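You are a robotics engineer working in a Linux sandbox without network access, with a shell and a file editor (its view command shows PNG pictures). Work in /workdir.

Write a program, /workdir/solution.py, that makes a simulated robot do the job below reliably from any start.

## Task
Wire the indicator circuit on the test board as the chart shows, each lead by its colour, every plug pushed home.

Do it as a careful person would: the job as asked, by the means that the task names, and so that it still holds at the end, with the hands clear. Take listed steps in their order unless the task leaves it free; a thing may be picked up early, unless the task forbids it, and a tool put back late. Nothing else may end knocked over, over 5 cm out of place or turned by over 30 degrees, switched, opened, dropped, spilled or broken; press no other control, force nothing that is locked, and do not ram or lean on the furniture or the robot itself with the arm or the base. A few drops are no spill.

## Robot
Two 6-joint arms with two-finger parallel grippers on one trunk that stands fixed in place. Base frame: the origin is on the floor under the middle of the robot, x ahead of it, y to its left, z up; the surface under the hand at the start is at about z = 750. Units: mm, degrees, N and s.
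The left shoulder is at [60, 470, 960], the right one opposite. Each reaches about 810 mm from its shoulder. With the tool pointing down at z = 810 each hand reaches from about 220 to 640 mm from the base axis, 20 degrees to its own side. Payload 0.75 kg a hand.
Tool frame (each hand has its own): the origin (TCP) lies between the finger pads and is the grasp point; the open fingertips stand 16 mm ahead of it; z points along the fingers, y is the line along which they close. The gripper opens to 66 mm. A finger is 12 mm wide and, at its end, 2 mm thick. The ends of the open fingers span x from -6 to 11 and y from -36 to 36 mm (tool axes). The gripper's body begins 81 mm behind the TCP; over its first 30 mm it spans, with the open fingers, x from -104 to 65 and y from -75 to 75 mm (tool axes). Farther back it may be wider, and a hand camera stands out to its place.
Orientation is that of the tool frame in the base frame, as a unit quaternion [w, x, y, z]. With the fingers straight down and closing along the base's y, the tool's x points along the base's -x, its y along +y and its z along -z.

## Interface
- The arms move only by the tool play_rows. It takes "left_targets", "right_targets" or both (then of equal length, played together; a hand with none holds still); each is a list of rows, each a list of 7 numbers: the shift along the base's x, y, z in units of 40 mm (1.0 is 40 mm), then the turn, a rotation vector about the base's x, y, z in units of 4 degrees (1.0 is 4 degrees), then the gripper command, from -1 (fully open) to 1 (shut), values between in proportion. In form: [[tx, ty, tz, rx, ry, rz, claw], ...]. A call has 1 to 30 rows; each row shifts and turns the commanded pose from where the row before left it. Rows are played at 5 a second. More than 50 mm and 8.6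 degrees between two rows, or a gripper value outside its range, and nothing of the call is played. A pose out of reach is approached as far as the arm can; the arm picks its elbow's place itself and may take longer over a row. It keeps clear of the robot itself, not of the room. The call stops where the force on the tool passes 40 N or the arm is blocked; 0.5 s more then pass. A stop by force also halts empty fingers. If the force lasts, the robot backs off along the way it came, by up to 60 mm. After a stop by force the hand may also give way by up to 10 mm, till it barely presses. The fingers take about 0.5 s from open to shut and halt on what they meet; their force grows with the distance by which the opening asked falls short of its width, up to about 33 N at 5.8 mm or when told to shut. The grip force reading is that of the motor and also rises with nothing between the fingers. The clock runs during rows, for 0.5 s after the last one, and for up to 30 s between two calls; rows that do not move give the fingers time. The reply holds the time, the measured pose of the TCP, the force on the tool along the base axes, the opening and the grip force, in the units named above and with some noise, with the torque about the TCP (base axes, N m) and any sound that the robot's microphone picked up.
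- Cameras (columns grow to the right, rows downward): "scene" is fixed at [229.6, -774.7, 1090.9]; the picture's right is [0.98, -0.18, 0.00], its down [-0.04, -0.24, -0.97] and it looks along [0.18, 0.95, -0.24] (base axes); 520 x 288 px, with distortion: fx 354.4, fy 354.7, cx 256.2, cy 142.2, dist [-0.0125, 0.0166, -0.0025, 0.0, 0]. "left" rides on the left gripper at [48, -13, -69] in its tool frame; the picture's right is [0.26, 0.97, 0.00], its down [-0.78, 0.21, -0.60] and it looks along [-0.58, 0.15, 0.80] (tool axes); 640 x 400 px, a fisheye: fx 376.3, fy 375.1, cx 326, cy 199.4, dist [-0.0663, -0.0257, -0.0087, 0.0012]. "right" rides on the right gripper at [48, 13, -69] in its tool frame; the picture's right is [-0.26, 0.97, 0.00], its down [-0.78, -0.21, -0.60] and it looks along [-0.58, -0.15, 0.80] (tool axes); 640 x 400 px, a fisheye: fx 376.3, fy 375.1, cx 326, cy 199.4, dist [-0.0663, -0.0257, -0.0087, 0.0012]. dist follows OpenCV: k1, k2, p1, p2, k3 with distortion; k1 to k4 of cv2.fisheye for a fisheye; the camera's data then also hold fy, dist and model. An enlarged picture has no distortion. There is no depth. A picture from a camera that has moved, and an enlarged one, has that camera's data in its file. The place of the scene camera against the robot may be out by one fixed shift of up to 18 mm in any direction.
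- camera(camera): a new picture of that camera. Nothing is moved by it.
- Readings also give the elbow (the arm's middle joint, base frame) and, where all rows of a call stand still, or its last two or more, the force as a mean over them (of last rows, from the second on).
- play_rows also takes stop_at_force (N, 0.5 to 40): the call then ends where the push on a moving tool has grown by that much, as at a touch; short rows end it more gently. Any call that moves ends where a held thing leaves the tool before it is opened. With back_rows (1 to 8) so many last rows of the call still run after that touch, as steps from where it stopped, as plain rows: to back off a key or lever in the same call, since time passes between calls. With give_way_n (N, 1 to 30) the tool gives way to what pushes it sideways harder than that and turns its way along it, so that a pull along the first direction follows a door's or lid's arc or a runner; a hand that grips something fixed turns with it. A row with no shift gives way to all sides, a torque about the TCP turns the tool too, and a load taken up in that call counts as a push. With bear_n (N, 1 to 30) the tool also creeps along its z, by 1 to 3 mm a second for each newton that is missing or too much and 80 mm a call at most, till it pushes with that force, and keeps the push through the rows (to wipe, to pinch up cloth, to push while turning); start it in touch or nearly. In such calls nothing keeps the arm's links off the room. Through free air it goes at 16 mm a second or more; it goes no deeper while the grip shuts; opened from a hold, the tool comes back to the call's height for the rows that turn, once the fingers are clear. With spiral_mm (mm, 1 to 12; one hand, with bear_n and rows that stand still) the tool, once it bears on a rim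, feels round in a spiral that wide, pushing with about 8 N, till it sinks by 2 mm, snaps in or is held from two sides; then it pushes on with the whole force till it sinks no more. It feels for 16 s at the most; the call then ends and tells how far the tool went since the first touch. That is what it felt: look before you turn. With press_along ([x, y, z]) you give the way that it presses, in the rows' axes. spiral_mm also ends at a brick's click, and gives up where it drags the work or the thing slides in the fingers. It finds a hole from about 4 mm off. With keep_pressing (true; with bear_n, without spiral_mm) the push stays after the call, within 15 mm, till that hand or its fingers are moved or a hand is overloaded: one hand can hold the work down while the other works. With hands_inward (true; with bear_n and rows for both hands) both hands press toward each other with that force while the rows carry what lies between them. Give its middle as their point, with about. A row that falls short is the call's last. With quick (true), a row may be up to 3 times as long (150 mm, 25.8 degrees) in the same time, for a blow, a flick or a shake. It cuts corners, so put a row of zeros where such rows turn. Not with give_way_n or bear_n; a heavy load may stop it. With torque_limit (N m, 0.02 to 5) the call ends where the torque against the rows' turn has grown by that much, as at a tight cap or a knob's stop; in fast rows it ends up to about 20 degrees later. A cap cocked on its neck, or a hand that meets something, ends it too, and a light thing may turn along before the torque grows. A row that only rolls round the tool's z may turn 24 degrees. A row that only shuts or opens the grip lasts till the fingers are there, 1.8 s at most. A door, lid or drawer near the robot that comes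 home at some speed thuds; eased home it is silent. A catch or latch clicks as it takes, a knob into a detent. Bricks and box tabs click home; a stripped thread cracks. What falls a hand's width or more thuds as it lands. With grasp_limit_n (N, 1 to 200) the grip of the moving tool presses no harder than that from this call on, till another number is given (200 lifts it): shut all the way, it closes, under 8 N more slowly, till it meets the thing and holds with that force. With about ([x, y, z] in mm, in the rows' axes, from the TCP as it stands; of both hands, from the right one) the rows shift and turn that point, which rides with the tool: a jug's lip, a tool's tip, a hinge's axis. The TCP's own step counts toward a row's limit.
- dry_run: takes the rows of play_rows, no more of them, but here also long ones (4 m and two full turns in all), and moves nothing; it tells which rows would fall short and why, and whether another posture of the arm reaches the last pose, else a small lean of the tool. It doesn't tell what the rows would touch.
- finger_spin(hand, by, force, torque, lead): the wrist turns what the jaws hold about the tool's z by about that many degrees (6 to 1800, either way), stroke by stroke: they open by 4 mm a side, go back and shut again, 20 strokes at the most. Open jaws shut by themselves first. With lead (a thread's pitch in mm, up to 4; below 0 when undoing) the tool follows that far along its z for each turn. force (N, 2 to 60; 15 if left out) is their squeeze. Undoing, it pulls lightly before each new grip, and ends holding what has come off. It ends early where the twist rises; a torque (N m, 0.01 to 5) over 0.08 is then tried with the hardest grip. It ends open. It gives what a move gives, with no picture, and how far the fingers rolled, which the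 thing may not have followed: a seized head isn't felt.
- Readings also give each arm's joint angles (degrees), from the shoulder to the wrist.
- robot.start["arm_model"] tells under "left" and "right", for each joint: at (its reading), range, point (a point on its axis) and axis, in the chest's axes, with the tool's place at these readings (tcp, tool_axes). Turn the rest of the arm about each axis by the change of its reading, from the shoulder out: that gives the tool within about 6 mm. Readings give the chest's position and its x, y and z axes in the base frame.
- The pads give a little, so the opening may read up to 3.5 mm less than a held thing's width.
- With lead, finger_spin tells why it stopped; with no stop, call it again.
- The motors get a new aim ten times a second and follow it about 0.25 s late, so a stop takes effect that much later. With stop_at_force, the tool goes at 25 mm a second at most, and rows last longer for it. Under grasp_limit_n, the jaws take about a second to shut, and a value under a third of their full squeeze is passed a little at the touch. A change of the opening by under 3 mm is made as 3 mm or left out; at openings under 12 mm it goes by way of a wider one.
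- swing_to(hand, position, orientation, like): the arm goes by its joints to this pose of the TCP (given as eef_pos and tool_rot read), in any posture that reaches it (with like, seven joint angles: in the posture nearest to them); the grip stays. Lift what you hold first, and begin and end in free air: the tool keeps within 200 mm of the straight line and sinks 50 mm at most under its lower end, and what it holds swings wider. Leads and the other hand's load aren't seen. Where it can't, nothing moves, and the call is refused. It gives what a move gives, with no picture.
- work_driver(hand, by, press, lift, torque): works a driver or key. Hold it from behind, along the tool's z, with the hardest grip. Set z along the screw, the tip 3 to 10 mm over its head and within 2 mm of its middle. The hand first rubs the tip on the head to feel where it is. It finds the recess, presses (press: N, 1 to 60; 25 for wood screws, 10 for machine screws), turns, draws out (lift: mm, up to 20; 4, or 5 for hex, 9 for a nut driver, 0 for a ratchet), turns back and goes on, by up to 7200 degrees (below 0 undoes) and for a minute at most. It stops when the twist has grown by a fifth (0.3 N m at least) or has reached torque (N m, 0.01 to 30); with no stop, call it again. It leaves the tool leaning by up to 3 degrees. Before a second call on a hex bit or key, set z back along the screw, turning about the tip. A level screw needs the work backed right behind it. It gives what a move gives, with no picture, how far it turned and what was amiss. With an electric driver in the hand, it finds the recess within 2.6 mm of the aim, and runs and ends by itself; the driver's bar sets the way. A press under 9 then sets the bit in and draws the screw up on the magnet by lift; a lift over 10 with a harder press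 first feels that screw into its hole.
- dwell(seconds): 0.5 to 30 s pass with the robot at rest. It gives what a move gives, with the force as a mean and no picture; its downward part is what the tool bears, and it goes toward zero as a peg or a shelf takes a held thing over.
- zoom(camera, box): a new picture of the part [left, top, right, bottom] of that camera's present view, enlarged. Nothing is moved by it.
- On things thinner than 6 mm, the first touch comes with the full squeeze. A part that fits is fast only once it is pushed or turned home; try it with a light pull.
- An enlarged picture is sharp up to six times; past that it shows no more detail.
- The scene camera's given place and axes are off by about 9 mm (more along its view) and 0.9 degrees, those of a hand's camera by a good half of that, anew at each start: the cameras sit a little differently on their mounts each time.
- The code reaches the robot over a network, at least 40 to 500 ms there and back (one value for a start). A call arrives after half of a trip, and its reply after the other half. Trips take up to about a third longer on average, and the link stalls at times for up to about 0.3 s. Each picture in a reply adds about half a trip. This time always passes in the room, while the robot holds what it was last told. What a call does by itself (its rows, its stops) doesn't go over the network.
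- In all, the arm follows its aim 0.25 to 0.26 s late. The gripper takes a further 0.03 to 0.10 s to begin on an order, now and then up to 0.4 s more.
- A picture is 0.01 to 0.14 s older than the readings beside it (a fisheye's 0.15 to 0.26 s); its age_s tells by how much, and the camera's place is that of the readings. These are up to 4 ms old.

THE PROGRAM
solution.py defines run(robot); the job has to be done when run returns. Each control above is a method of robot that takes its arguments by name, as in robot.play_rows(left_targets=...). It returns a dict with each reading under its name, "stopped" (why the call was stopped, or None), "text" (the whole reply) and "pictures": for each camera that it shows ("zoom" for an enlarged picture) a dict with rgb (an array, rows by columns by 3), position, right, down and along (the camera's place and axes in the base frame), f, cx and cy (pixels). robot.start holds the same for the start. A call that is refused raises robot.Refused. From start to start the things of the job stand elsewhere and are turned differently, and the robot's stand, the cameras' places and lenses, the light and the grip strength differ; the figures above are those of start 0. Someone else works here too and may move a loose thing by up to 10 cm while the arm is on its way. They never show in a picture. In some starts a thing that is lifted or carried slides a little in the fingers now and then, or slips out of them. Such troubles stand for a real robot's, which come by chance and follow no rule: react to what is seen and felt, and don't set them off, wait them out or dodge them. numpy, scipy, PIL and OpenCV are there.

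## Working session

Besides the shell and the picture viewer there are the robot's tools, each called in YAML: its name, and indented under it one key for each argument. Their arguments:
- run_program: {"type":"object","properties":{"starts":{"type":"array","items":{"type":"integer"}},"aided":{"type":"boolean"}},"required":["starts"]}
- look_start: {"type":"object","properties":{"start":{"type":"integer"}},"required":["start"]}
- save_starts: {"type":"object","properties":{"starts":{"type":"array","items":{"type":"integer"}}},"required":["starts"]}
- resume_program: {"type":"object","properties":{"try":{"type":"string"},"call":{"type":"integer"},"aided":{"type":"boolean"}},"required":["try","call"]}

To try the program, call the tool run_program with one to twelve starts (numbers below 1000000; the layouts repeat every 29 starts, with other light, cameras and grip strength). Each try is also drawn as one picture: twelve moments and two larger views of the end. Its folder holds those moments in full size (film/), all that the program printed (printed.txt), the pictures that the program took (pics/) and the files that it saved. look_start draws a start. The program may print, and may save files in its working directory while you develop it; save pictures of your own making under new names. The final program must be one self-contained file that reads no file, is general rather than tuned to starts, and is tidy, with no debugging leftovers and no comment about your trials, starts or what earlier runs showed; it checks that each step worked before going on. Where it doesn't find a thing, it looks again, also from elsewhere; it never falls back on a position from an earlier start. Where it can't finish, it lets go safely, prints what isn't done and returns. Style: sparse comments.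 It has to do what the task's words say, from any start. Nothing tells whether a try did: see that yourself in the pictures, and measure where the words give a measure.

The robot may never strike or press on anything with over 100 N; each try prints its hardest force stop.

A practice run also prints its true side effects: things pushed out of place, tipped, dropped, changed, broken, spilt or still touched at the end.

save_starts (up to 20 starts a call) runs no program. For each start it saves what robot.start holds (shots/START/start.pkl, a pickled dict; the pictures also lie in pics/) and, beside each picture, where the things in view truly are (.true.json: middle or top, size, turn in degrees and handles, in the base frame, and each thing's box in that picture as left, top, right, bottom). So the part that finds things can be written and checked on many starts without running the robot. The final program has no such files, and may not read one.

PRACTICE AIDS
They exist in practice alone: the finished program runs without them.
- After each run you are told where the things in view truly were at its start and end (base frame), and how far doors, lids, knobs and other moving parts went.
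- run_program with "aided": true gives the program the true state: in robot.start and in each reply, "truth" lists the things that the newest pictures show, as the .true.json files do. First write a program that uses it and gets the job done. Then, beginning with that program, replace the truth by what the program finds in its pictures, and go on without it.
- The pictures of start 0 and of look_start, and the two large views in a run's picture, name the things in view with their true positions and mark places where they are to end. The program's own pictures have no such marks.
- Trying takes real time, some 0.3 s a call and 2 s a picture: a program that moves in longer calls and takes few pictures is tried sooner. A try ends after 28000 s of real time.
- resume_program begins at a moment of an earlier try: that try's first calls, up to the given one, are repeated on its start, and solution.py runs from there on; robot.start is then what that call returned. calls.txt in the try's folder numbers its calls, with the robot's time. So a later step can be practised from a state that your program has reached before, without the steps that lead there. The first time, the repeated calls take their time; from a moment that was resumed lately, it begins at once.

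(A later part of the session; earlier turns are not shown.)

```bash
cd /workdir && cat src/d_plug.py src/e_kin.py
```

```text
from c_board import *

# ---------------------------------------------------------------- the plugs

COLOURS = ("red", "yellow", "green", "blue")
RADIUS, PIN_RADIUS = 6.1, 1.68
# Along the plug's axis from the middle of its barrel, the pin ahead.
TAIL, BACK, FACE, TIP = -23.5, -13.3, 13.1, 27.1


def balanced(view):
    """The picture with its colour cast taken out."""
    rgb = blur(view.rgb, 0.7)
    few = rgb[::4, ::4].reshape(-1, 3)
    top = few.max(1)
    pale = few[(few.min(1) > 0.6 * top) & (top > 0.5 * np.percentile(top, 95)) & (top < 250)]
    if len(pale) < 100:
        return rgb
    cast = np.median(pale / pale.mean(1, keepdims=True), 0)
    return rgb / cast.astype(np.float32)


def tint(rgb, colour):
    """How strongly each pixel shows a lead's colour, in grey levels."""
    r, g, b = np.moveaxis(rgb, -1, 0)
    if colour == "red":
        value = r - np.maximum(g, b) - 1.5 * np.maximum(g - b, 0)
    elif colour == "yellow":
        value = np.minimum(r, g) - b - np.abs(r - g)
    elif colour == "green":
        value = g - 0.5 * (np.maximum(r, b) + r) - 2 * np.maximum(b - 0.85 * g, 0)
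    else:
        value = b - 0.5 * (np.maximum(r, g) + r) - 2 * np.maximum(g - 0.8 * b, 0)
    return np.maximum(value, 0).astype(np.float32)


def colour_mask(rgb, colour):
    value = tint(rgb, colour)
    return ((value > 0.2 * rgb.max(-1)) & (value > 12)).astype(np.uint8)


class Plug:
    def __init__(self, centre, axis, quality=0.0):
        self.centre, self.axis, self.quality = np.asarray(centre, float), unit(axis), quality

    def at(self, along):
        return self.centre + np.multiply.outer(along, self.axis)

    def moved(self, T):
        return Plug(apply(T, self.centre), T[:3, :3] @ self.axis, self.quality)

    def varied(self, basis, x):
        """Shifted by x[:3] and tipped by x[3:5] degrees toward the last two axes of a basis."""
        return Plug(self.centre + basis @ x[:3], self.axis + basis[:, 1:] @ np.radians(x[3:5]))

    def basis(self, up):
        aside = unit(np.cross(up, self.axis))
        return np.stack([self.axis, aside, np.cross(self.axis, aside)], 1)


class Silhouette:
    """Pieces of the outline of a plug that is given in the camera's frame."""

    def __init__(self, plug):
        self.plug = plug
        across = (plug.centre @ plug.axis) * plug.axis - plug.centre
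        self.distance = np.linalg.norm(across)
        self.toward = across / self.distance
        self.aside = np.cross(plug.axis, self.toward)

    def flanks(self, along, radius, weight=1.0):
        along, radius, weight = (np.tile(v, 2) for v in np.broadcast_arrays(along, radius, weight))
        side = np.repeat([1.0, -1.0], len(along) // 2)[:, None]
        cos = np.minimum(radius[:, None] / self.distance, 0.99)
        normal = cos * self.toward + side * np.sqrt(1 - cos ** 2) * self.aside
        return self.plug.at(along) + radius[:, None] * normal, np.tile(self.plug.axis, (len(side), 1)), normal, weight

    def rim(self, along, radius, across, weight=1.0):
        ahead = np.sign(along) * self.plug.axis
        u = np.concatenate([across, np.negative(across)])[:, None]
        depth = np.sqrt(1 - u ** 2) * np.sign(self.plug.at(along) @ ahead)
        points = self.plug.at(along) + radius * (u * self.aside + depth * self.toward)
        return points, np.tile(self.aside, (len(u), 1)), np.tile(ahead, (len(u), 1)), np.full(len(u), weight)

    def body(self, gripped=1.0, front=1.0):
        along = np.linspace(-11.7, 12.2, 12)
        return joined(self.flanks(along, RADIUS, np.where(np.abs(along) < 9, gripped, 1.0)),
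                      self.rim(FACE, RADIUS, np.linspace(0.4, 0.8, 5), front),
                      self.rim(BACK, RADIUS, np.linspace(0.72, 0.84, 3)),
                      self.flanks(np.linspace(-16, -22.5, 5), np.linspace(3.58, 2.83, 5)))

    def pin(self):
        return joined(self.flanks(np.linspace(16.5, 24.5, 8), PIN_RADIUS), self.rim(TIP - 0.2, 0.8, [0.15, 0.45]))


def joined(*parts):
    return [np.concatenate(part) for part in zip(*parts)]


def fineness(view, plug):
    return float(np.clip(view.focal[0] / np.linalg.norm(plug.centre) / 3.0, 1.0, 4.0))


def fit_lying(view, value, guess, up):
    """Refines a loose plug, given in the camera's frame, on the tint of its colour."""
    basis = guess.basis(up)
    level = max(np.percentile(sample(value, view.project(guess.at(np.linspace(-12, 12, 25)))[None]), 70), 12.0)
    body = Trace(view, value, lambda x: Silhouette(guess.varied(basis, x)).body(), 0.2 * level,
                 scale=fineness(view, guess), hidden=view.hidden)
    reaches = np.array([6, 4, 2.5, 2]) * np.clip(view.focal[0] / np.linalg.norm(guess.centre) / 2, 1, [1.8, 1.5, 1, 1])
    plug = guess.varied(basis, fit([body], np.zeros(5), [8, 8, 8, 25, 10], reaches)[0])
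    ends = sample(value, view.project(plug.at(np.array([[-16.0, -19, -22], [19, 22, 25]])))) > 0.4 * level
    plug.quality = body.matched(1.0).sum() / max(body.seen.sum(), 0.7 * len(body.seen))
    plug.quality *= 0.7 + 0.3 * (ends[0].mean() - ends[1].mean())
    return plug


def find_plugs(view, colour, likely):
    """The loose plugs of one colour in a picture, in the base frame, surest first."""
    pose, rgb = view.pose, balanced(view)
    value = tint(rgb, colour)
    mask = cv2.morphologyEx(colour_mask(rgb, colour) * (view.hidden < 0.5), cv2.MORPH_CLOSE, np.ones((3, 3), np.uint8))
    depth = cv2.distanceTransform(mask, cv2.DIST_L2, 5)
    up = pose[2, :3]

    def on_table(px):
        rays = view.rays(px)
        return rays * np.clip((TABLE + RADIUS - pose[2, 3]) / np.minimum(rays @ up, -0.05), 60, 900)[..., None]

    found, done = [], np.zeros(mask.shape, bool)
    peaks = np.argwhere((depth >= cv2.dilate(depth, np.ones((7, 7)))) & (depth > 2.5))[:, ::-1]
    for u, v in sorted(peaks.tolist(), key=lambda p: -depth[p[1], p[0]]):
        if done[v, u]:
            continue
        point = on_table(np.array([u, v], float))
        nearer = RADIUS * view.focal[0] / np.linalg.norm(point) / depth[v, u]
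        if not 0.45 < nearer < 1.8 or not likely(apply(pose, point * min(1.0, 1.1 * nearer))):
            continue
        labels = cv2.connectedComponents((depth > 0.72 * depth[v, u]).astype(np.uint8))[1]
        blob = labels == labels[v, u]
        done |= blob
        spots = on_table(np.argwhere(blob)[:, ::-1].astype(float))
        if len(spots) < 5:
            continue
        middle = spots.mean(0)
        axis = np.linalg.svd(spots - middle, full_matrices=False)[2][0]
        best = max((fit_lying(view, value, Plug(middle * share + way * axis, way * axis), up)
                    for share in {1.0, min(1.0, round(1.1 * nearer, 1))} for way in (1, -1)),
                   key=lambda plug: plug.quality).moved(pose)
        if best.quality > 0.55 and all(np.linalg.norm(best.centre - other.centre) > 10 for other in found):
            found.append(best)
    return sorted(found, key=lambda plug: -plug.quality)


def fit_near(view, to_camera, colour, guess, basis, spread, tries, gripped=1.0, bare=True):
    """Refines a plug whose place is roughly known; bare tells whether its pin shows."""
    def outline(x):
        return Silhouette(guess.varied(basis, x).moved(to_camera))

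    rgb = balanced(view)
    scale = fineness(view, guess.moved(to_camera))
    purity = blur(tint(rgb, colour) / (rgb.max(2) + 15), 0.5 * scale)
    body = Trace(view, purity, lambda x: outline(x).body(gripped, 1.0 if bare else 0.3), 0.08, scale=scale)
    pin = Trace(view, np.log(rgb + 20), lambda x: outline(x).pin(), 0.2, scale=scale)
    x = max(tries, key=lambda x: body.step(x, 2.5) - 0.02 * np.sum(np.square(x / spread)))
    x, _ = fit([body], x, spread, [4, 3, 2], np.zeros(5))
    x, _ = fit([body, pin] if bare else [body], x, spread, [2, 1.5, 1.2], np.zeros(5))
    plug = guess.varied(basis, x)
    plug.quality = body.share(1.0)
    return plug, (body, pin)


def variations(along, aside, tipped):
    return [np.array([a, b, 0, 0, c]) for a in along for b in aside for c in tipped]


def fit_held(view, mount, colour, guess, bare=True):
    """The plug between the fingers, in the tool frame."""
    normal = unit(np.cross([0.0, 1.0, 0.0], guess.axis))
    tries = variations(np.arange(-12, 12.1, 0.75), (-0.7, 0, 0.7), (-24, -12, 0, 12, 24))
    return fit_near(view, inverse(mount), colour, guess, guess.basis(normal), np.array([8, 0.8, 2.5, 2, 12]), tries, 0.3, bare)
from d_plug import *

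# ---------------------------------------------------------------- arm kinematics

UPPER_ARM, FOREARM, HAND, BEND = 305.85, 300.0, 199.7, 11.23
LOWEST = np.array([-175.0, -104.0, 2.0, -175.0, -105.0, -175.0])
HIGHEST = np.array([175.0, 70.0, 178.0, 175.0, 126.0, 175.0])


def shoulder_of(side):
    return np.array([60.0, -470.0 * side, 960.0])


def chain(side, q):
    """Elbow, wrist and tool frame at joint angles q; side is 1 for the right arm, -1 for the left."""
    base = rot_z(side * q[0])
    forearm = base @ rot_y(q[1] + q[2])
    R = forearm @ rot_z(side * q[3]) @ rot_y(q[4]) @ rot_z(side * q[5])
    elbow = shoulder_of(side) + UPPER_ARM * (base @ rot_y(q[1] + BEND))[:, 2]
    wrist = elbow + FOREARM * forearm[:, 2]
    return elbow, wrist, frame(R, wrist + HAND * R[:, 2])


def joints_for(side, T):
    """Joint angles that give tool frame T, elbow up and wrist bent forward; the arm is stretched if T is too far."""
    w = T[:3, 3] - HAND * T[:3, 2] - shoulder_of(side)
    span = np.clip(np.linalg.norm(w), 60.0, UPPER_ARM + FOREARM - 0.01)
    pitch = angle_between(UP, w)
    upper = np.degrees(np.arccos((UPPER_ARM ** 2 + span ** 2 - FOREARM ** 2) / (2 * UPPER_ARM * span)))
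    lower = np.degrees(np.arccos((FOREARM ** 2 + span ** 2 - UPPER_ARM ** 2) / (2 * FOREARM * span)))
    M = (rot_z(heading(w)) @ rot_y(pitch + lower)).T @ T[:3, :3]
    return np.array([side * heading(w), pitch - upper - BEND, upper + lower + BEND, side * heading(M[:, 2]),
                     angle_between(UP, M[:, 2]), side * heading([-M[2, 0], M[2, 1]])])


def jacobian(side, q, point=None):
    """Rows: shift of a point of the hand (the TCP if none is given) and turn, per degree of each joint."""
    elbow, wrist, T = chain(side, q)
    base = rot_z(side * q[0])
    forearm = base @ rot_y(q[1] + q[2])
    axes = np.array([side * UP, base[:, 1], base[:, 1], side * forearm[:, 2],
                     (forearm @ rot_z(side * q[3]))[:, 1], side * T[:3, 2]])
    origins = np.array([shoulder_of(side), shoulder_of(side), elbow, wrist, wrist, wrist])
    point = T[:3, 3] if point is None else point
    return np.hstack([np.radians(np.cross(axes, point - origins)), axes]).T
```

```bash
cd /workdir && cat src/f_rig.py src/g_sight.py
```

```text
from e_kin import *

# ---------------------------------------------------------------- room for the hand

# Boxes in the board's frame: base plate, modules, the parts behind them, chart.
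FIXTURES = np.array([[[-42, -227, -45], [110, 227, -28]], [[-29, -216, -45], [29, 216, 0]],
                     [[40, -227, -45], [112, 227, 60]], [[115, -245, -45], [330, 245, 330]]], float)
FINGERTIP = np.array([[-1.4, 0.0, 16.0], [8.6, 0.0, 16.0]])


def spaced(a, b, count):
    return np.linspace(np.array(a, float), np.array(b, float), count)


def hand_points(width):
    """Points on the hand in the tool frame, and how many of the first ones belong to the fingers."""
    y = width / 2
    fingers = [spaced([x0, y + y0, 16], [x1, y + y1, -14], 6)
               for x0, x1 in ((-1.4, -12.1), (8.6, 14.4)) for y0, y1 in ((0, 0), (2, 16))]
    fingers += [spaced([x0, y + y0, -14], [x1, y + y1, -52], 5)
                for x0, x1 in ((-12.1, -24), (14.4, 26)) for y0, y1 in ((0, 0), (16, 27))]
    body = [spaced([x, 0, -81], [x, 75, -81], 6) for x in (-32, 32)]
    body += [spaced([x, 0, z], [x, 30, z], 3) for x, z in ((66, -72), (66, -105), (-104, -92), (-104, -135), (-70, -90))]
    body += [spaced([x, side, -120], [x, side, -230], 3) for x, side in ((-48, 20), (48, 20), (0, 52))]
    fingers, body = (np.concatenate(part + [p * [1, -1, 1] for p in part]) for part in (fingers, body))
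    return np.concatenate([fingers, body]), len(fingers)


def box_distance(points, boxes):
    gaps = np.maximum(boxes[:, 0] - points[:, None], points[:, None] - boxes[:, 1])
    return (np.linalg.norm(np.maximum(gaps, 0), axis=2) + np.minimum(gaps.max(2), 0)).min(1)


# ---------------------------------------------------------------- the robot

# Per arm the readings are off by six joint offsets and a small shift and turn of the hand.
READING_DOUBT = [2, 2, 2, 3.5, 2.5, 3.5, 1.5, 1.5, 1.5, 0.7, 0.7, 0.7]
# Half the band within which friction holds each joint while its command moves.
SLACK = np.array([0.1, 0.55, 0.42, 0.1, 0.05, 0.15])
# N m for each degree by which a joint trails its command.
STIFFNESS = np.array([1.2, 3.6, 3.9, 0.5, 1.2, 0.4])


class Stopped(Exception):
    """A move ended early: the hand met something or lost its load."""


class Rig:
    """The robot, with a running estimate of the board's place and of both arms' reading errors."""

    def __init__(self, robot):
        self.robot, self.reply = robot, robot.start
        self.state = np.r_[480.0, 0.0, SOCKET_HEIGHT, np.zeros(25)]
        self.doubt = np.diag(np.square([200, 200, 0.5, 20] + 2 * READING_DOUBT))
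        self.seated = {}
        self.arms = [Arm(self, "right", slice(4, 16)), Arm(self, "left", slice(16, 28))]

    def board(self, state=None):
        state = self.state if state is None else state
        return frame(rot_z(state[3]), state[:3])

    def socket(self, index):
        return apply(self.board(), SOCKETS[index])

    def learn(self, arm, q, sighting, gate=40.0):
        """Kalman step on a sighting of the board at joint readings q; False if it is too far from belief."""
        def misfit(state):
            T = inverse(arm.placed(q, state) @ arm.mount) @ self.board(state)
            return np.r_[apply(sighting.frame, sighting.pivot) - apply(T, sighting.pivot),
                         turn_of(sighting.frame[:3, :3] @ T[:3, :3].T)]

        noise = 4 * np.linalg.inv(sighting.information) + np.diag(np.repeat([0.7, 0.6], 3) ** 2)
        state = self.state
        for _ in range(3):
            miss = misfit(state)
            H = np.zeros((6, len(state)))
            for i in np.r_[0:4, arm.errors]:
                H[:, i] = (miss - misfit(state + 0.01 * np.eye(len(state))[i])) / 0.01
            surprise = miss + H @ (state - self.state)
            weight = np.linalg.inv(H @ self.doubt @ H.T + noise)
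            gain = self.doubt @ H.T @ weight
            state = self.state + gain @ surprise
        if surprise @ weight @ surprise > gate:
            return False
        self.state, self.doubt = state, self.doubt - gain @ H @ self.doubt
        self.doubt[arm.errors, arm.errors] += np.diag(np.square(READING_DOUBT)) * 2e-4
        arm.trim = np.eye(4)
        return True

    def obstacles(self, spare=None):
        plugs = [SOCKETS[i] + [[-7, -7, 0], [7, 7, 48]] for i in self.seated if i != spare]
        return np.array([*FIXTURES, *plugs])

    def clearance(self, poses, width, load=None, spare=None):
        """Least distance of the hand and its load from the board, and of all but the fingers from the table."""
        points, fingers = hand_points(width)
        if load is not None:
            points = np.concatenate([load.at(np.linspace(TAIL, TIP, 6)), points])
            fingers += 6
        placed = np.array([apply(T, points) for T in poses])
        room = box_distance(apply(inverse(self.board()), placed.reshape(-1, 3)), self.obstacles(spare))
        return min(room.min(), placed[:, fingers:, 2].min() - TABLE)


class Arm:
    def __init__(self, rig, name, errors):
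        self.rig, self.name, self.errors = rig, name, errors
        self.side = 1 if name == "right" else -1
        self.command = self.read()
        self.mount = inverse(self.read()) @ View(rig.reply["pictures"][name]).pose
        self.grip = -1.0
        self.drift = np.zeros(6)
        self.trim = np.eye(4)
        self.load = None

    def reading(self, name):
        return self.rig.reply[f"{self.name}_{name}"]

    def read(self):
        w, *xyz = self.reading("tool_rot")
        return frame(Rotation.from_quat([*xyz, w]).as_matrix(), self.reading("eef_pos"))

    def joints(self):
        return joints_for(self.side, self.read())

    def width(self):
        return max(float(self.reading("gripper_width")), 0.0)

    def hand_error(self, state):
        e = state[self.errors]
        return frame(turn(e[9:]), e[6:9])

    def placed(self, q, state=None):
        """Where the tool truly is when the joints read q."""
        state = self.rig.state if state is None else state
        return chain(self.side, q + state[self.errors][:6])[2] @ self.hand_error(state)

    def pose(self):
        return self.placed(self.joints()) @ self.trim

    def aim(self, T):
        """The joint readings at which the tool truly is at T."""
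        state = self.rig.state
        return joints_for(self.side, T @ inverse(self.hand_error(state) @ self.trim)) - state[self.errors][:6]

    def margin(self, T):
        """Degrees left before a joint limit, a stretched elbow or a straight wrist."""
        q = self.aim(T)
        return min(np.min(q - LOWEST), np.min(HIGHEST - q), q[2] - 24, q[4] - 8)

    # ---- pictures

    def picture(self, box=None):
        robot = self.rig.robot
        if box is None:
            return View(robot.camera(camera=self.name)["pictures"][self.name])
        return View(robot.zoom(camera=self.name, box=[int(v) for v in box])["pictures"]["zoom"])

    def locate(self, view):
        view.pose = self.pose() @ self.mount
        view.hidden = finger_mask(view, self.mount, self.width())
        return view

    def look(self, box=None):
        return self.locate(self.picture(box))

    # ---- moves

    def play(self, commands, still=1, **options):
        rows = []
        for T in commands:
            shift, spin = T[:3, 3] - self.command[:3, 3], turn_of(T[:3, :3] @ self.command[:3, :3].T)
            count = int(max(np.linalg.norm(shift) / 40, np.linalg.norm(spin) / 8)) + 1
            rows += [np.r_[shift / 40 / count, spin / 4 / count, self.grip].tolist()] * count
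            self.command = T
        rows += [[0.0] * 6 + [self.grip]] * still
        for first in range(0, len(rows), 30):
            self.rig.reply = self.rig.robot.play_rows(**{self.name + "_targets": rows[first:first + 30]}, **options)
            if self.rig.reply["stopped"]:
                self.command, self.drift = self.read(), np.zeros(6)
                raise Stopped(self.rig.reply["stopped"])

    def sag(self):
        """How far the joints trail their commands, apart from friction."""
        return wrap(joints_for(self.side, self.command) - self.joints()) - SLACK * self.drift

    def bear(self, T, sag, forces, point):
        """Holds a pose while a point of the hand pushes with each of the forces in turn."""
        q = self.aim(T)
        lever = jacobian(self.side, q, apply(chain(self.side, q)[2], point))[:3].T * np.degrees(0.001)
        self.drift = np.zeros(6)
        self.play([chain(self.side, q + sag + lever @ force / STIFFNESS)[2] for force in forces])

    def follow(self, path, sag=None):
        """Plays a path of joint readings, leading each joint through its friction band."""
        last = self.joints()
        sag = self.sag() if sag is None else sag
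        commands = []
        for q in path:
            self.drift = np.clip(self.drift + (q - last) / 0.15, -1, 1)
            commands.append(chain(self.side, q + sag + SLACK * self.drift)[2])
            last = q
        self.play(commands)

    def slide(self, goal, sag=None):
        """Straight to a pose."""
        start = self.pose()
        shift, spin = goal[:3, 3] - start[:3, 3], turn_of(goal[:3, :3] @ start[:3, :3].T)
        count = int(max(np.linalg.norm(shift) / 10, np.linalg.norm(spin) / 4)) + 1
        self.follow([self.aim(frame(turn(spin * t) @ start[:3, :3], start[:3, 3] + shift * t))
                     for t in np.linspace(0, 1, count + 1)[1:]], sag)

    def steer(self, point, aside, down):
        """Moves a point of the hand aside by the wrist, which has little friction, and down by the whole arm."""
        J = jacobian(self.side, self.joints(), apply(self.read(), point))
        change = np.zeros(6)
        change[3:] = np.linalg.lstsq(np.vstack([J[:2, 3:], 0.5 * J[3:, 3:]]), np.r_[aside[:2], 0, 0, 0], rcond=None)[0]
        sinking = np.linalg.solve(J, [0, 0, -max(down + J[2] @ change, 0), 0, 0, 0])
        self.drift = np.clip(self.drift + sinking / (SLACK + 0.05), -1, 1)
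        self.play([chain(self.side, joints_for(self.side, self.command) + change + sinking)[2]])

    def lower(self, point, target, within=0.4):
        """Brings a point of the hand down onto a place in the air."""
        for _ in range(9):
            miss = target - apply(self.pose(), point)
            if np.linalg.norm(miss[:2]) < within and miss[2] > -0.8:
                break
            self.steer(point, np.clip(miss, -2, 2), min(-0.8 * miss[2], 5.0))

    def route(self, goal):
        """Joint readings along the lowest way to a pose that keeps clear of the board and the table."""
        start = self.pose()
        a, b = self.aim(start), self.aim(goal)
        count = int(max(np.abs(a - b).max() / 3.5, np.linalg.norm(goal[:3, 3] - start[:3, 3]) / 15)) + 4
        t = np.linspace(0, 1, count + 1)[1:]
        t = 0.5 * t + 0.25 * (1 - np.cos(np.pi * t))
        swept = [self.placed(a + s * (b - a)) @ self.trim for s in t]
        line = start[:3, 3] + np.outer(t, goal[:3, 3] - start[:3, 3])
        bump = np.clip(np.minimum(t, 1 - t) / 0.3, 0, 1)
        wanted = min(22.0, self.room([start]) - 2, self.room([goal]) - 2)
        lowest = min(start[2, 3], goal[2, 3]) - 3
        best = None
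        for rise in (0, 20, 45, 80, 130):
            for straight in (1.0, 0.5, 0.0):
                poses = [shifted(T, straight * (p - T[:3, 3]) + rise * k * UP) for T, p, k in zip(swept, line, bump)]
                path = np.array([self.aim(T) for T in poses])
                smooth = np.abs(np.diff(np.vstack([a, path]), axis=0)).max() < 14
                fault = (max(wanted - self.room(poses), 0) + max(lowest - min(T[2, 3] for T in poses), 0)
                         + 5 * max(min(self.margin(start), 0) - 3 - min(map(self.margin, poses)), 0) + 100 * (not smooth))
                if fault == 0:
                    return path
                if best is None or fault < best[0]:
                    best = fault, path
        return best[1]

    def room(self, poses):
        return self.rig.clearance(poses, self.width(), self.load)

    def travel(self, goal):
        self.trim = np.eye(4)
        self.follow(self.route(goal))

    def open_to(self, width):
        self.grip = float(np.clip(1 - width / 33.0, -1, 1))
        self.play([], 3)

    def shut(self):
        self.grip = 1.0
        self.play([], 4)

    def rest(self):
        return frame(attitude(0, 0), [260, -330 * self.side, 1050])

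    def park(self):
        self.travel(self.rest())

    def parked(self):
        return np.linalg.norm(self.pose()[:3, 3] - self.rest()[:3, 3]) < 50
from f_rig import *

# ---------------------------------------------------------------- looking round

# Chart: the terminals' dots in the board's frame.
DOTS = SOCKETS * [1, 100 / 112, 1] + [182.5, 0, 156]
# A direction in the camera's frame that the fingers leave free.
CLEAR_GAZE = unit([0.0, -0.3, 1.0])


class Unfinished(Exception):
    """A step failed in a way that calls for another look or another way."""


def search_board(views, guess, reach, yaws, heights, taken=(), count=4):
    fits = [Sighting(views, T, [10, 3], [8, 5, 3, 2, 1.5], taken)
            for T in board_candidates(views[0], guess, reach, yaws, heights, count)]
    return max(fits, key=lambda sighting: sighting.merit, default=None)


def sight_board(arm, views, spread=(4, 1.5)):
    """Fits the board near where it is believed to be and learns from it; None if it doesn't show well."""
    rig = arm.rig
    sighting = Sighting(views, rig.board(), spread, [7, 5, 3, 2, 1.5, 1.2], list(rig.seated))
    if sighting.matched < 0.7 * sighting.expected:
        other = search_board(views, rig.board(), (22, 22), (-4, 0, 4), (-12, -6, 0, 6, 12), list(rig.seated), 2)
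        if other is not None and other.merit > sighting.merit:
            sighting = other
    if not (sighting.sound and rig.learn(arm, arm.joints(), sighting)):
        return None
    for view in views:
        arm.locate(view)
    return sighting


def gazing(arm, target, distance, R, gaze=CLEAR_GAZE):
    """The tool frame of orientation R from which the camera has a target along a gaze of its own."""
    return frame(R, target - R @ apply(arm.mount, gaze * distance))


def feasible(arm, poses, width=66.0, margin=3.0, room=20.0):
    return min(map(arm.margin, poses)) > margin and arm.rig.clearance(poses, width) > room


def view_board(arm, guess, turned=0.0):
    """Takes the hand to where its camera has the row of modules in view."""
    for aside in np.arange(70, 260, 30):
        target = apply(guess, [0, -aside * arm.side, 0])
        T = gazing(arm, target, 330, attitude(heading(guess[:3, 0]) + turned * arm.side, 4))
        if arm.margin(T) > 3:
            break
    arm.travel(T)
    return arm.picture()


def find_board(rig):
    """Finds the board with each hand's camera, and each camera's place on its hand."""
    firsts = {arm: (View(rig.robot.start["pictures"][arm.name]), arm.width(), arm.pose()) for arm in rig.arms}
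    for arm in rig.arms:
        arm.park()
    known = False
    for arm in rig.arms:
        first, width, pose = firsts[arm]
        views = [(first, width), (arm.picture(), arm.width())]
        mount = fit_mount(views, arm.mount)[0]
        first.pose, first.hidden = pose @ mount, finger_mask(first, mount, width)
        if not known:
            rough = search_board([first], rig.board(), (130, 190), range(-15, 16, 3), (-10, 2, 14, 26))
            if rough is not None and rough.sound:
                T = first.pose @ rough.frame
                rig.state[[0, 1, 3]] = T[0, 3], T[1, 3], heading(T[:3, 0])
        for shift, turned in ((0, 0), (-40, 15), (40, -10), (0, 30)):
            view = view_board(arm, shifted(rig.board(), [shift, 0, 0]), turned)
            views.append((view, arm.width()))
            arm.mount = fit_mount(views, mount)[0]
            reach = (44, 50) if known else (90, 150)
            sighting = search_board([arm.locate(view)], rig.board(), reach, range(-12, 13, 3), (-20, -8, 4, 16, 28), count=5)
            if sighting is not None and sighting.sound and rig.learn(arm, arm.joints(), sighting):
                break
        else:
            raise Unfinished("the test board was not found")
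        known = True
        arm.park()


def read_chart(rig):
    """The pair of sockets for each colour, from the coloured dots at the chart's terminals."""
    votes = np.zeros((len(DOTS), len(COLOURS)))
    patch = np.array([[0.3 * z, y, z] for y in np.arange(-12, 12.1) for z in np.arange(-14, 12.1)])
    for turned, lean in ((8, 46), (20, 54), (0, 40)):
        for arm in rig.arms:
            for aside in np.arange(80, 260, 30):
                target = apply(rig.board(), [0, -aside * arm.side, 0])
                T = frame(attitude(turned * arm.side, lean), target + [-75, 0, 125])
                if feasible(arm, [T]):
                    break
            arm.travel(T)
            view = arm.look()
            sight_board(arm, [view])
            rgb, px = balanced(view), view.pixels(apply(rig.board(), DOTS[:, None] + patch))
            for k, colour in enumerate(COLOURS):
                votes[:, k] += np.sum(sample(colour_mask(rgb, colour), px) * view.shows(px), 1)
            arm.park()
        ranked = np.sort(votes, 1)
        pairs = {colour: np.flatnonzero(votes.argmax(1) == k).tolist() for k, colour in enumerate(COLOURS)}
        if all(len(pair) == 2 for pair in pairs.values()) and np.all(ranked[:, -1] > 2 * ranked[:, -2] + 25):
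            return pairs
    raise Unfinished("the chart could not be read")


def overlook(arm, target, azimuths, distance=290.0):
    """A reachable pose from which the camera looks straight down on a place; None if there is none."""
    for azimuth in azimuths:
        T = gazing(arm, target, distance, attitude(azimuth, 22, 180))
        if feasible(arm, [T]):
            return T
    return None


def use(rig, arm):
    """Clears the other arm out of this one's way."""
    for other in rig.arms:
        if other is not arm and not other.parked():
            other.park()


def loose_plugs(rig, view, colour):
    def likely(point):
        x, y, z = apply(inverse(rig.board()), point)
        return point[2] < TABLE + 110 and not (x > 112 and abs(y) < 250)

    def seated(plug):
        return any(np.linalg.norm(plug.centre - rig.socket(i) - FACE * UP) < 16 for i in rig.seated)

    return [plug for plug in find_plugs(view, colour, likely)
            if TABLE - 25 < plug.centre[2] < TABLE + 110 and not seated(plug)]


def survey(rig, wanted, near=0.0):
    """Looks along the table, beginning near one y, till it has the wanted number of loose plugs of each colour."""
    found = {colour: [] for colour in wanted}
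    for ahead, azimuths, first in ((-150, (90, 60, 120), 0), (-70, (60, 30, 0), 40), (-220, (120, 90, 150), 40)):
        stops = sorted(np.arange(-400, 401, 80) + first, key=lambda y: abs(apply(rig.board(), [ahead, y, 0])[1] - near))
        stops = [apply(rig.board(), [ahead, y, TABLE - SOCKET_HEIGHT]) for y in stops]
        for target in stops:
            for arm in sorted(rig.arms, key=lambda arm: (arm.parked(), arm.side * target[1])):
                T = overlook(arm, target, np.multiply(azimuths, arm.side))
                if T is not None and arm.side * target[1] < 200:
                    break
            else:
                continue
            use(rig, arm)
            arm.travel(T)
            view = arm.look()
            sight_board(arm, [view])
            for colour, plugs in found.items():
                merged = []
                for plug in sorted(plugs + loose_plugs(rig, view, colour), key=lambda plug: -plug.quality):
                    if all(np.linalg.norm((plug.centre - other.centre)[:2]) > 35 for other in merged):
                        merged.append(plug)
                found[colour] = merged
            if all(sum(plug.quality > 0.8 for plug in found[colour]) >= count for colour, count in wanted.items()):
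                break
        if all(len(found[colour]) >= count for colour, count in wanted.items()):
            break
    return {colour: found[colour][:count] for colour, count in wanted.items()}
```

```bash
cd /workdir && cat src/h_hand.py src/i_job.py; cat dev/dbg.py dev/build.py dev/v.py dev/util.py dev/ctx.py
```

```text
from g_sight import *

# ---------------------------------------------------------------- taking a plug

# The middle of a gripped barrel in the tool frame.
PAD = np.array([2.3, 0.0, 10.9])
NARROW = 24.0
CLOSE_UP = [200, 0, 460, 260]


def grasp_frame(plug, lean):
    R = attitude(heading(plug.axis), lean, 180)
    return frame(R, plug.centre - R @ PAD)


def gripped(lean):
    return Plug(PAD, [np.cos(np.radians(lean)), 0.0, np.sin(np.radians(lean))])


def hovering(T):
    return shifted(T, 25 * UP - 45 * T[:3, 2])


def can_grasp(arm, plug, lean):
    T = grasp_frame(plug, lean)
    return (feasible(arm, [T, shifted(T, 15 * UP), shifted(T, 35 * UP)], NARROW, 2.0, 2.0)
            and feasible(arm, [hovering(T)], NARROW, 1.0, 8.0))


def grounded(plug, view):
    """A plug that seems to lie near the table's height, moved along the line of sight onto it."""
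    eye = view.pose[:3, 3]
    share = (eye[2] - TABLE - RADIUS) / (eye[2] - plug.centre[2])
    if share > 1.07:
        return plug
    return Plug(eye + share * (plug.centre - eye), plug.axis * [1, 1, 0], plug.quality)


def look_closely(arm, colour, plug):
    view = arm.look(CLOSE_UP)
    tries = variations(np.arange(-7, 7.1), np.arange(-7, 7.1), (0,))
    return fit_near(view, inverse(view.pose), colour, plug, plug.basis(UP), np.array([8, 8, 4, 12, 8]), tries)[0]


def see_load(arm, colour, view, bare=True):
    arm.load = fit_held(view, arm.mount, colour, arm.load, bare)[0]


def touch_down(arm, point, floor):
    """Lowers the hand until it rests on something or a point of it is down at a floor; tells whether it rests."""
    stalls = 0
    for _ in range(14):
        height = apply(arm.pose(), point)[2]
        if height < floor:
            return False
        arm.steer(point, np.zeros(2), 2.0)
        stalls = stalls + 1 if height - apply(arm.pose(), point)[2] < 0.5 else 0
        if stalls == 2:
            break
    return True


def take(arm, colour, plug, lean):
    """Grips a loose plug by its barrel and lifts it a little."""
    rig = arm.rig
    use(rig, arm)
    arm.open_to(66)
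    arm.travel(hovering(grasp_frame(plug, lean)))
    seen = min(loose_plugs(rig, arm.look(), colour), key=lambda p: np.linalg.norm(p.centre - plug.centre), default=None)
    if seen is None or np.linalg.norm((seen.centre - plug.centre)[:2]) > 35 or angle_between(seen.axis, plug.axis) > 35:
        raise Unfinished(f"a {colour} plug is no longer where it was")
    plug = seen
    log('seen', seen.centre, seen.axis, round(seen.quality, 2), tp(colour, seen.centre))
    arm.open_to(NARROW)
    for height in (26, 14):
        arm.slide(shifted(grasp_frame(plug, lean), height * UP))
        plug = look_closely(arm, colour, plug)
        log('close', plug.centre, plug.axis, round(plug.quality, 2))
    arm.lower(PAD, plug.centre + 4 * UP, 0.8)
    sag = arm.sag()
    touch_down(arm, PAD, plug.centre[2] - 4)
    log('down', apply(arm.pose(), PAD) - plug.centre, arm.reading('ft_force'))
    arm.shut()
    arm.load = gripped(lean)
    arm.slide(shifted(arm.pose(), 30 * UP), sag)
    see_load(arm, colour, arm.look(CLOSE_UP))
    log('held', arm.width(), arm.load.centre, round(angle_between(arm.load.axis, UP), 1), round(arm.load.quality, 2))
    if abs(arm.width() - 11) > 1.5 or arm.load.quality < 0.5:
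        raise Unfinished(f"the grip on a {colour} plug failed")


def let_go(arm, away):
    arm.open_to(NARROW + 2)
    arm.load = None
    arm.slide(shifted(arm.pose(), away))


def lay_down(arm, plug, lean):
    """Lays the held plug on the table."""
    T = grasp_frame(plug, lean)
    arm.travel(shifted(T, 25 * UP))
    arm.slide(shifted(T, 6 * UP))
    touch_down(arm, PAD, plug.centre[2] - 5)
    let_go(arm, 45 * UP)


# ---------------------------------------------------------------- plugging in

def plugging_frame(load, socket, azimuth, height):
    """The tool frame that has the held plug upright, its tip at a height over a socket."""
    R = attitude(azimuth, angle_between(load.axis, UP))
    R = aligning(R @ load.axis, -UP) @ R
    return frame(R, socket + height * UP - R @ load.at(TIP))


def retreat(T):
    return 12 * UP - 45 * unit(T[:3, 2] * [1, 1, 0])


def plugging_azimuth(arm, load, index):
    """The handiest way to face a socket with a held plug; None if this arm can't."""
    rig = arm.rig
    for azimuth in sorted(range(-30, 56, 5), key=lambda a: abs(a - 8)):
        azimuth = azimuth * arm.side + rig.state[3]
        home = plugging_frame(load, rig.socket(index), azimuth, FACE - TIP)
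        if feasible(arm, [home, shifted(home, 45 * UP), shifted(home, retreat(home))], NARROW, 3.0, 1.5):
            return azimuth
    return None


def take_bearings(arm, colour, bare=True):
    """Looks at the board and the held plug and gives the plug's place; the hand is then reckoned from this look."""
    rig = arm.rig
    views = [arm.look(), arm.look(CLOSE_UP)]
    sighting = sight_board(arm, views)
    if sighting is not None:
        arm.trim = inverse(arm.placed(arm.joints())) @ rig.board() @ inverse(arm.mount @ sighting.frame)
    see_load(arm, colour, views[1], bare)
    report(arm, colour, sighting)
    return arm.load.moved(arm.pose())


def line_up(arm, colour, index, azimuth, offset):
    """Brings the pin's tip just over a socket."""
    rig = arm.rig
    for height in (15, 8):
        arm.slide(plugging_frame(arm.load, rig.socket(index) + offset, azimuth, height))
        take_bearings(arm, colour)
    for _ in range(3):
        arm.lower(arm.load.at(TIP), rig.socket(index) + offset + 2.5 * UP)
        plug = take_bearings(arm, colour)
        if np.linalg.norm((plug.at(TIP) - rig.socket(index) - offset)[:2]) < 0.6:
            break


def press_home(arm, colour, index, offset, sag):
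    """Pushes straight down with a slight rocking till the barrel rests on the socket; gives the plug's place."""
    rig = arm.rig
    R = arm.pose()[:3, :3]
    ahead = unit(R[:, 2] * [1, 1, 0])
    plug = take_bearings(arm, colour, False)
    aside, force, stalls = np.zeros(3), 8.0, 0
    for _ in range(22):
        gap = plug.at(FACE)[2] - rig.socket(index)[2]
        if gap < 1.2 and force > 12 and stalls or gap > 12 and stalls >= 2:
            break
        sway = (0, -1.3, 1.3, -2.6, 2.6)[min(stalls // 3, 4)] * ahead
        miss = (rig.socket(index) + offset + sway - plug.centre) * [1, 1, 0]
        aside = np.clip(0.7 * aside + 3.0 * miss, -9, 9) if gap < 12 else aside
        force = min(max(force + 3, 12), 18) if gap < 12 else 8.0
        rocking = [s * ahead for s in (0, 5, 5, 0, -5, -5, 0)]
        T = frame(R, plug.centre - R @ arm.load.centre)
        arm.bear(T, sag, [aside + push - force * UP for push in rocking], arm.load.at(FACE + min(gap, 7)))
        log(f'F{force:.0f}', aside[:2].round(1), end=' ')
        plug = take_bearings(arm, colour, False)
        stalls = stalls + 1 if gap - (plug.at(FACE)[2] - rig.socket(index)[2]) < 0.4 else 0
    arm.bear(arm.pose(), sag, [-4 * UP, np.zeros(3)], PAD)
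    return plug


def plug_in(arm, colour, index):
    """Pushes the held plug home in a socket and lets go."""
    rig = arm.rig
    azimuth = plugging_azimuth(arm, arm.load, index)
    if azimuth is None:
        raise Unfinished(f"a {colour} plug sits awkwardly in the fingers")
    DBG['i'] = index
    arm.travel(plugging_frame(arm.load, rig.socket(index), azimuth, 30))
    take_bearings(arm, colour)
    offset = np.zeros(3)
    for _ in range(5):
        line_up(arm, colour, index, azimuth, offset)
        sag = arm.sag()
        touch_down(arm, arm.load.at(TIP), rig.socket(index)[2] - 6)
        plug = press_home(arm, colour, index, offset, sag)
        gap = plug.at(FACE)[2] - rig.socket(index)[2]
        if gap < 1.2:
            rig.seated[index] = colour
            let_go(arm, retreat(arm.pose()))
            return
        if gap > 12:
            sight = plug.at(TIP) - (arm.pose() @ arm.mount)[:3, 3]
            offset = np.clip(sight * (plug.at(TIP)[2] - rig.socket(index)[2]) / sight[2], -3, 3) * [1, 1, 0]
            log('rim', offset)
        for pull in (4, 9, 14, 18):
            if apply(arm.pose(), arm.load.at(TIP))[2] > rig.socket(index)[2] - 4:
                break
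            arm.bear(arm.pose(), sag, [pull * UP], PAD)
        arm.slide(shifted(arm.pose(), 22 * UP), sag)
        take_bearings(arm, colour)
    raise Unfinished(f"a {colour} plug would not go into its socket")
from h_hand import *

# ---------------------------------------------------------------- planning

LEANS = (38, 34, 30, 26)
# How far from its socket a lead reaches across the table.
SPAN = 300.0


def direct_way(rig, plug, index):
    """The cheapest (cost, arm, lean) that takes a loose plug straight to a socket; None if there is none."""
    ways = []
    for arm in rig.arms:
        for lean in LEANS:
            if can_grasp(arm, plug, lean):
                azimuth = plugging_azimuth(arm, gripped(lean), index)
                if azimuth is not None:
                    ways.append((0.3 * (LEANS[0] - lean) + 0.1 * abs(azimuth - 8 * arm.side), arm, lean))
                break
    return min(ways, key=lambda way: way[0], default=None)


def dragged(plug, socket):
    """Where a plug is likely to lie once the other end of its lead is in a socket."""
    out = (plug.centre - socket) * [1, 1, 0]
    if np.linalg.norm(out) < SPAN:
        return plug
    return Plug(plug.centre - out + SPAN * unit(out), out)


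def relaying_way(rig, plug, indices, anchor, others):
    """The cheapest (cost, arm, lean, place) that lays a plug where it can be taken straight to one of the sockets."""
    grasps = [(arm, lean) for arm in rig.arms for lean in (30, 20, 10, 0, -10, -20) if can_grasp(arm, plug, lean)]
    places = []
    for x in np.arange(-230, -109, 30):
        for y in np.arange(-300, 301, 30):
            spot = apply(rig.board(), [x, y, TABLE + RADIUS - SOCKET_HEIGHT])
            out = (spot - anchor) * [1, 1, 0]
            crowd = min((np.linalg.norm(spot - other.centre) for other in others), default=100.0)
            stretch = np.linalg.norm(out) - (SPAN - 40 if anchor[2] > TABLE + 30 else 380)
            if crowd > 45 and abs(stretch) < 70:
                places.append((0.01 * np.linalg.norm(spot - plug.centre) + 0.03 * abs(stretch), Plug(spot, out)))
    best = None
    for cost, place in sorted(places, key=lambda entry: entry[0]):
        if best is not None and cost > best[0]:
            break
        grasp = next((grasp for grasp in grasps if can_grasp(grasp[0], place, grasp[1])), None)
        onward = grasp and min((way[0] for way in (direct_way(rig, place, i) for i in indices) if way), default=None)
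        if onward is not None and (best is None or cost + 2 * onward < best[0]):
            best = (cost + 2 * onward, *grasp, place)
    return best


def first_moves(rig, colour, pair, plugs):
    """Ways (cost, plug, socket, arm, lean) to put one end of a loose lead in so that the other stays handy."""
    moves = []
    for plug, other in (plugs, plugs[::-1]):
        for index, second in (pair, pair[::-1]):
            way = direct_way(rig, plug, index)
            if way is None:
                continue
            span = np.linalg.norm((other.centre - rig.socket(index))[:2])
            left = dragged(other, rig.socket(index))
            onward = direct_way(rig, left, second)
            cost = way[0] + (8 if onward is None else onward[0]) + 0.08 * max(240 - span, 0) + 0.01 * max(span - SPAN, 0)
            cost += 0.3 * max(apply(inverse(rig.board()), left.centre)[0] + 85, 0)
            moves.append((cost, plug, index, *way[1:]))
    return moves


def wire(rig, chart, colour, known):
    pair = chart[colour]
    for _ in range(8):
        free = [index for index in pair if index not in rig.seated]
        if not free:
            return
        if colour not in known:
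            known.update(survey(rig, {colour: len(free)}, rig.hint))
        plugs = known.pop(colour)
        others = [plug for group in known.values() for plug in group]
        if len(plugs) < len(free):
            raise Unfinished('not found')
        if len(free) == 2:
            moves = first_moves(rig, colour, pair, plugs)
        else:
            way = direct_way(rig, plugs[0], free[0])
            moves = [(way[0], plugs[0], free[0], *way[1:])] if way else []
        try:
            if moves:
                cost, plug, index, arm, lean = min(moves, key=lambda move: move[0])
                log('==', colour, plug.centre.round(), round(heading(plug.axis)), index, arm.name, lean, round(cost, 1), rig.robot.n)
                for other in plugs:
                    if other is not plug:
                        rig.hint = dragged(other, rig.socket(index)).centre[1]
                take(arm, colour, plug, lean)
                plug_in(arm, colour, index)
            else:
                anchors = [plugs[1].centre, plugs[0].centre] if len(free) == 2 else [rig.socket(sum(pair) - free[0])]
                ways = [(relaying_way(rig, plug, free, anchor, others), plug) for plug, anchor in zip(plugs, anchors)]
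                (cost, arm, lean, place), plug = min((way for way in ways if way[0]), key=lambda way: way[0][0])
                log('== relay', colour, plug.centre.round(), round(heading(plug.axis)), arm.name, lean, place.centre.round(), round(heading(place.axis)), rig.robot.n)
                take(arm, colour, plug, lean)
                lay_down(arm, place, lean)
                rig.hint = place.centre[1]
        except (Unfinished, Stopped) as trouble:
            log('!!', trouble)
            raise


def run(robot):
    rig = begin(robot)
    try:
        find_board(rig)
        chart = read_chart(rig)
        known = survey(rig, {colour: 2 for colour in COLOURS})
        rig.hint = 0
        for colour in ('blue', 'red', 'green', 'yellow'):
            wire(rig, chart, colour, known)
    except (Unfinished, Stopped) as trouble:
        print(trouble)
    finally:
        finish(rig)
import pickle, time
np.set_printoptions(precision=2, suppress=True, linewidth=200)
DBG = dict(n=0, truth=None)
_locate = Arm.locate
def _pic(self, box=None):
    robot = self.rig.robot
    r = robot.camera(camera=self.name) if box is None else robot.zoom(camera=self.name, box=[int(v) for v in box])
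    p = r["pictures"][self.name if box is None else "zoom"]
    v = View(p); DBG['n'] += 1; v.n = DBG['n']; DBG['truth'] = r.get('truth')
    d = dict(p); d.update(truth=r.get('truth'), arm=self.name, mount=self.mount, pose=self.pose(), width=self.width(), state=self.rig.state.copy(),
                          seated=dict(self.rig.seated), load=None if self.load is None else (self.load.centre, self.load.axis), read=self.read())
    pickle.dump(d, open('v%03d.pkl' % v.n, 'wb'))
    return v
Arm.picture = _pic
def tp(colour, near=None):
    th = DBG['truth']
    if th is None: return None
    th = th['things'] if isinstance(th, dict) else th
    P = [(np.array(t['centre']), t['tilt']) for t in th if t['name'] == colour + ' plug']
    return P if near is None or not P else min(P, key=lambda p: np.linalg.norm(p[0] - near))
class Counted:
    def __init__(s, r, n=0): s.r, s.n, s.start, s.Refused, s.rig, s.ctx = r, n, r.start, r.Refused, None, {}
    def __getattr__(s, name):
        f = getattr(s.r, name)
        def call(**k):
            out = f(**k); s.n += 1
            if s.rig is not None and name == 'play_rows':
                g = s.rig
                s.ctx[s.n] = dict(state=g.state.copy(), doubt=g.doubt.astype(np.float32), seated=dict(g.seated), n=DBG['n'],
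                    arms=[dict(name=a.name, side=a.side, errors=a.errors, mount=a.mount, command=a.command, grip=a.grip, drift=a.drift, trim=a.trim,
                               load=None if a.load is None else (a.load.centre, a.load.axis)) for a in g.arms])
            return out
        return call
    def save(s): pickle.dump(s.ctx, open('ctx.pkl', 'wb'))
def begin(robot):
    if 'CTX' not in globals():
        robot = Counted(robot); robot.rig = Rig(robot); return robot.rig
    import base64
    n, c = pickle.loads(base64.b64decode(CTX)); robot = Counted(robot, n)
    g = robot.rig = Rig.__new__(Rig); g.robot, g.reply, g.state, g.doubt, g.seated, g.arms = robot, robot.start, c['state'], c['doubt'].astype(float), c['seated'], []
    DBG['n'] = c['n']
    for d in c['arms']:
        a = Arm.__new__(Arm); a.__dict__.update(d); a.rig = g; a.load = d['load'] and Plug(*d['load']); g.arms.append(a)
    return g
LOG = []
def log(*a, end='\n'):
    LOG.append(' '.join(map(str, a)) + end)
    if str(a[0])[:2] in ('==', '!!') and globals().get('ECHO'): print(*a)
def report(arm, colour, s):
    p = arm.load.moved(arm.pose()); o = arm.rig.socket(DBG['i']); t = tp(colour, p.centre)
    log(DBG['n'], f'c{arm.rig.robot.n}', 'tip', (p.at(TIP) - o).round(1), 'mid', (p.centre - o)[:2].round(1), 'load', arm.load.centre.round(1), round(angle_between(arm.load.axis, UP), 1), round(arm.load.quality, 2),
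        s and f'{s.matched:.0f}/{s.expected:.0f}', t and (t[0].astype(int).tolist(), t[1]))
def finish(rig):
    rig.robot.save(); open('log.txt', 'w').write(''.join(LOG)); print('seated', sorted(rig.seated))
import sys,glob,re
# build.py [last_part_letter] [experiment file]
last=sys.argv[1] if len(sys.argv)>1 else 'z'
out=[]
for f in sorted(glob.glob('/workdir/src/?_*.py')):
    if f.split('/')[-1][0]<=last:
        t=re.sub(r'^from [a-z]_\w+ import \*\n+','',open(f).read(),flags=re.M)
        out.append(t.strip('\n'))
for f in sys.argv[2:]: out.append(open(f).read().strip('\n'))
open('/workdir/solution.py','w').write('\n\n\n'.join(out)+'\n')
# v.py RUN n1 n2 ... : montage of saved views (gamma lifted)
from util import *
run=glob.glob(f'/workdir/runs/{sys.argv[1]}*')[0]; ims=[]
args=sys.argv[2:]; cols=3
if args[0].startswith('c'): cols=int(args[0][1:]); args=args[1:]
for n in args:
    d=loadpic(f'{run}/v{int(n):03d}.pkl'); im=big(np.uint8((d['rgb']/255.)**.7*255))
    if im.shape[0]>400: im=cv2.resize(im,None,fx=400/im.shape[0],fy=400/im.shape[0],interpolation=cv2.INTER_AREA)
    cv2.putText(im,n,(4,18),0,.6,(0,255,255),2); ims.append(im)
cv2.imwrite('/workdir/view/a.png',mont(ims,cols))
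import sys, json, glob, pickle, os
sys.path.insert(0,'/workdir/src'); sys.path.insert(0,'/workdir/dev')
import numpy as np, cv2
np.set_printoptions(precision=2, suppress=True, linewidth=170)
from mont import mont
def loadpic(path):
    if path.endswith('.pkl'): return pickle.load(open(path,'rb'))
    d=json.load(open(path[:-4]+'.json')); d['rgb']=cv2.imread(path)[:,:,::-1].copy(); return d
def draw(im,px,col=(0,255,0),s=1):
    for p in np.asarray(px).reshape(-1,2):
        if np.all(np.abs(p)<5000): cv2.circle(im,tuple(np.int32(np.round(((p+.5)*s-.5)*16))),12,col,-1,cv2.LINE_AA,4)
def big(rgb,s=1): return cv2.resize(np.ascontiguousarray(rgb[:,:,::-1]),None,fx=s,fy=s,interpolation=cv2.INTER_CUBIC)
def tool_of(st,h):
    from a_geom import frame, Rotation
    q=st[h+'_tool_rot']; return frame(Rotation.from_quat([*q[1:],q[0]]).as_matrix(),st[h+'_eef_pos'])
def true_plugs(things):
    if isinstance(things,dict): things=things['things']
    return [(t['name'].split()[0],np.array(t['centre'],float),t['tilt']) for t in things if 'plug' in t['name']]
def saved(run,n):
    from c_board import View, finger_mask
    d=loadpic(glob.glob(f'/workdir/runs/{run}*')[0]+f'/v{n:03d}.pkl'); v=View(d); v.pose=d['pose']@d['mount']; v.hidden=finger_mask(v,d['mount'],d['width']); v.d=d
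    from a_geom import frame, rot_z
    v.board=frame(rot_z(d['state'][3]),d['state'][:3]); return v
# ctx.py RUN CALL -> dev/ctx_.py
import sys,glob,pickle,base64
run=glob.glob(f'/workdir/runs/{sys.argv[1]}*')[0]; n=int(sys.argv[2]); C=pickle.load(open(run+'/ctx.pkl','rb'))
assert n in C,[k for k in C if abs(k-n)<8]
open('/workdir/dev/ctx_.py','w').write('CTX=%r\n'%base64.b64encode(pickle.dumps((n,C[n]))))
```

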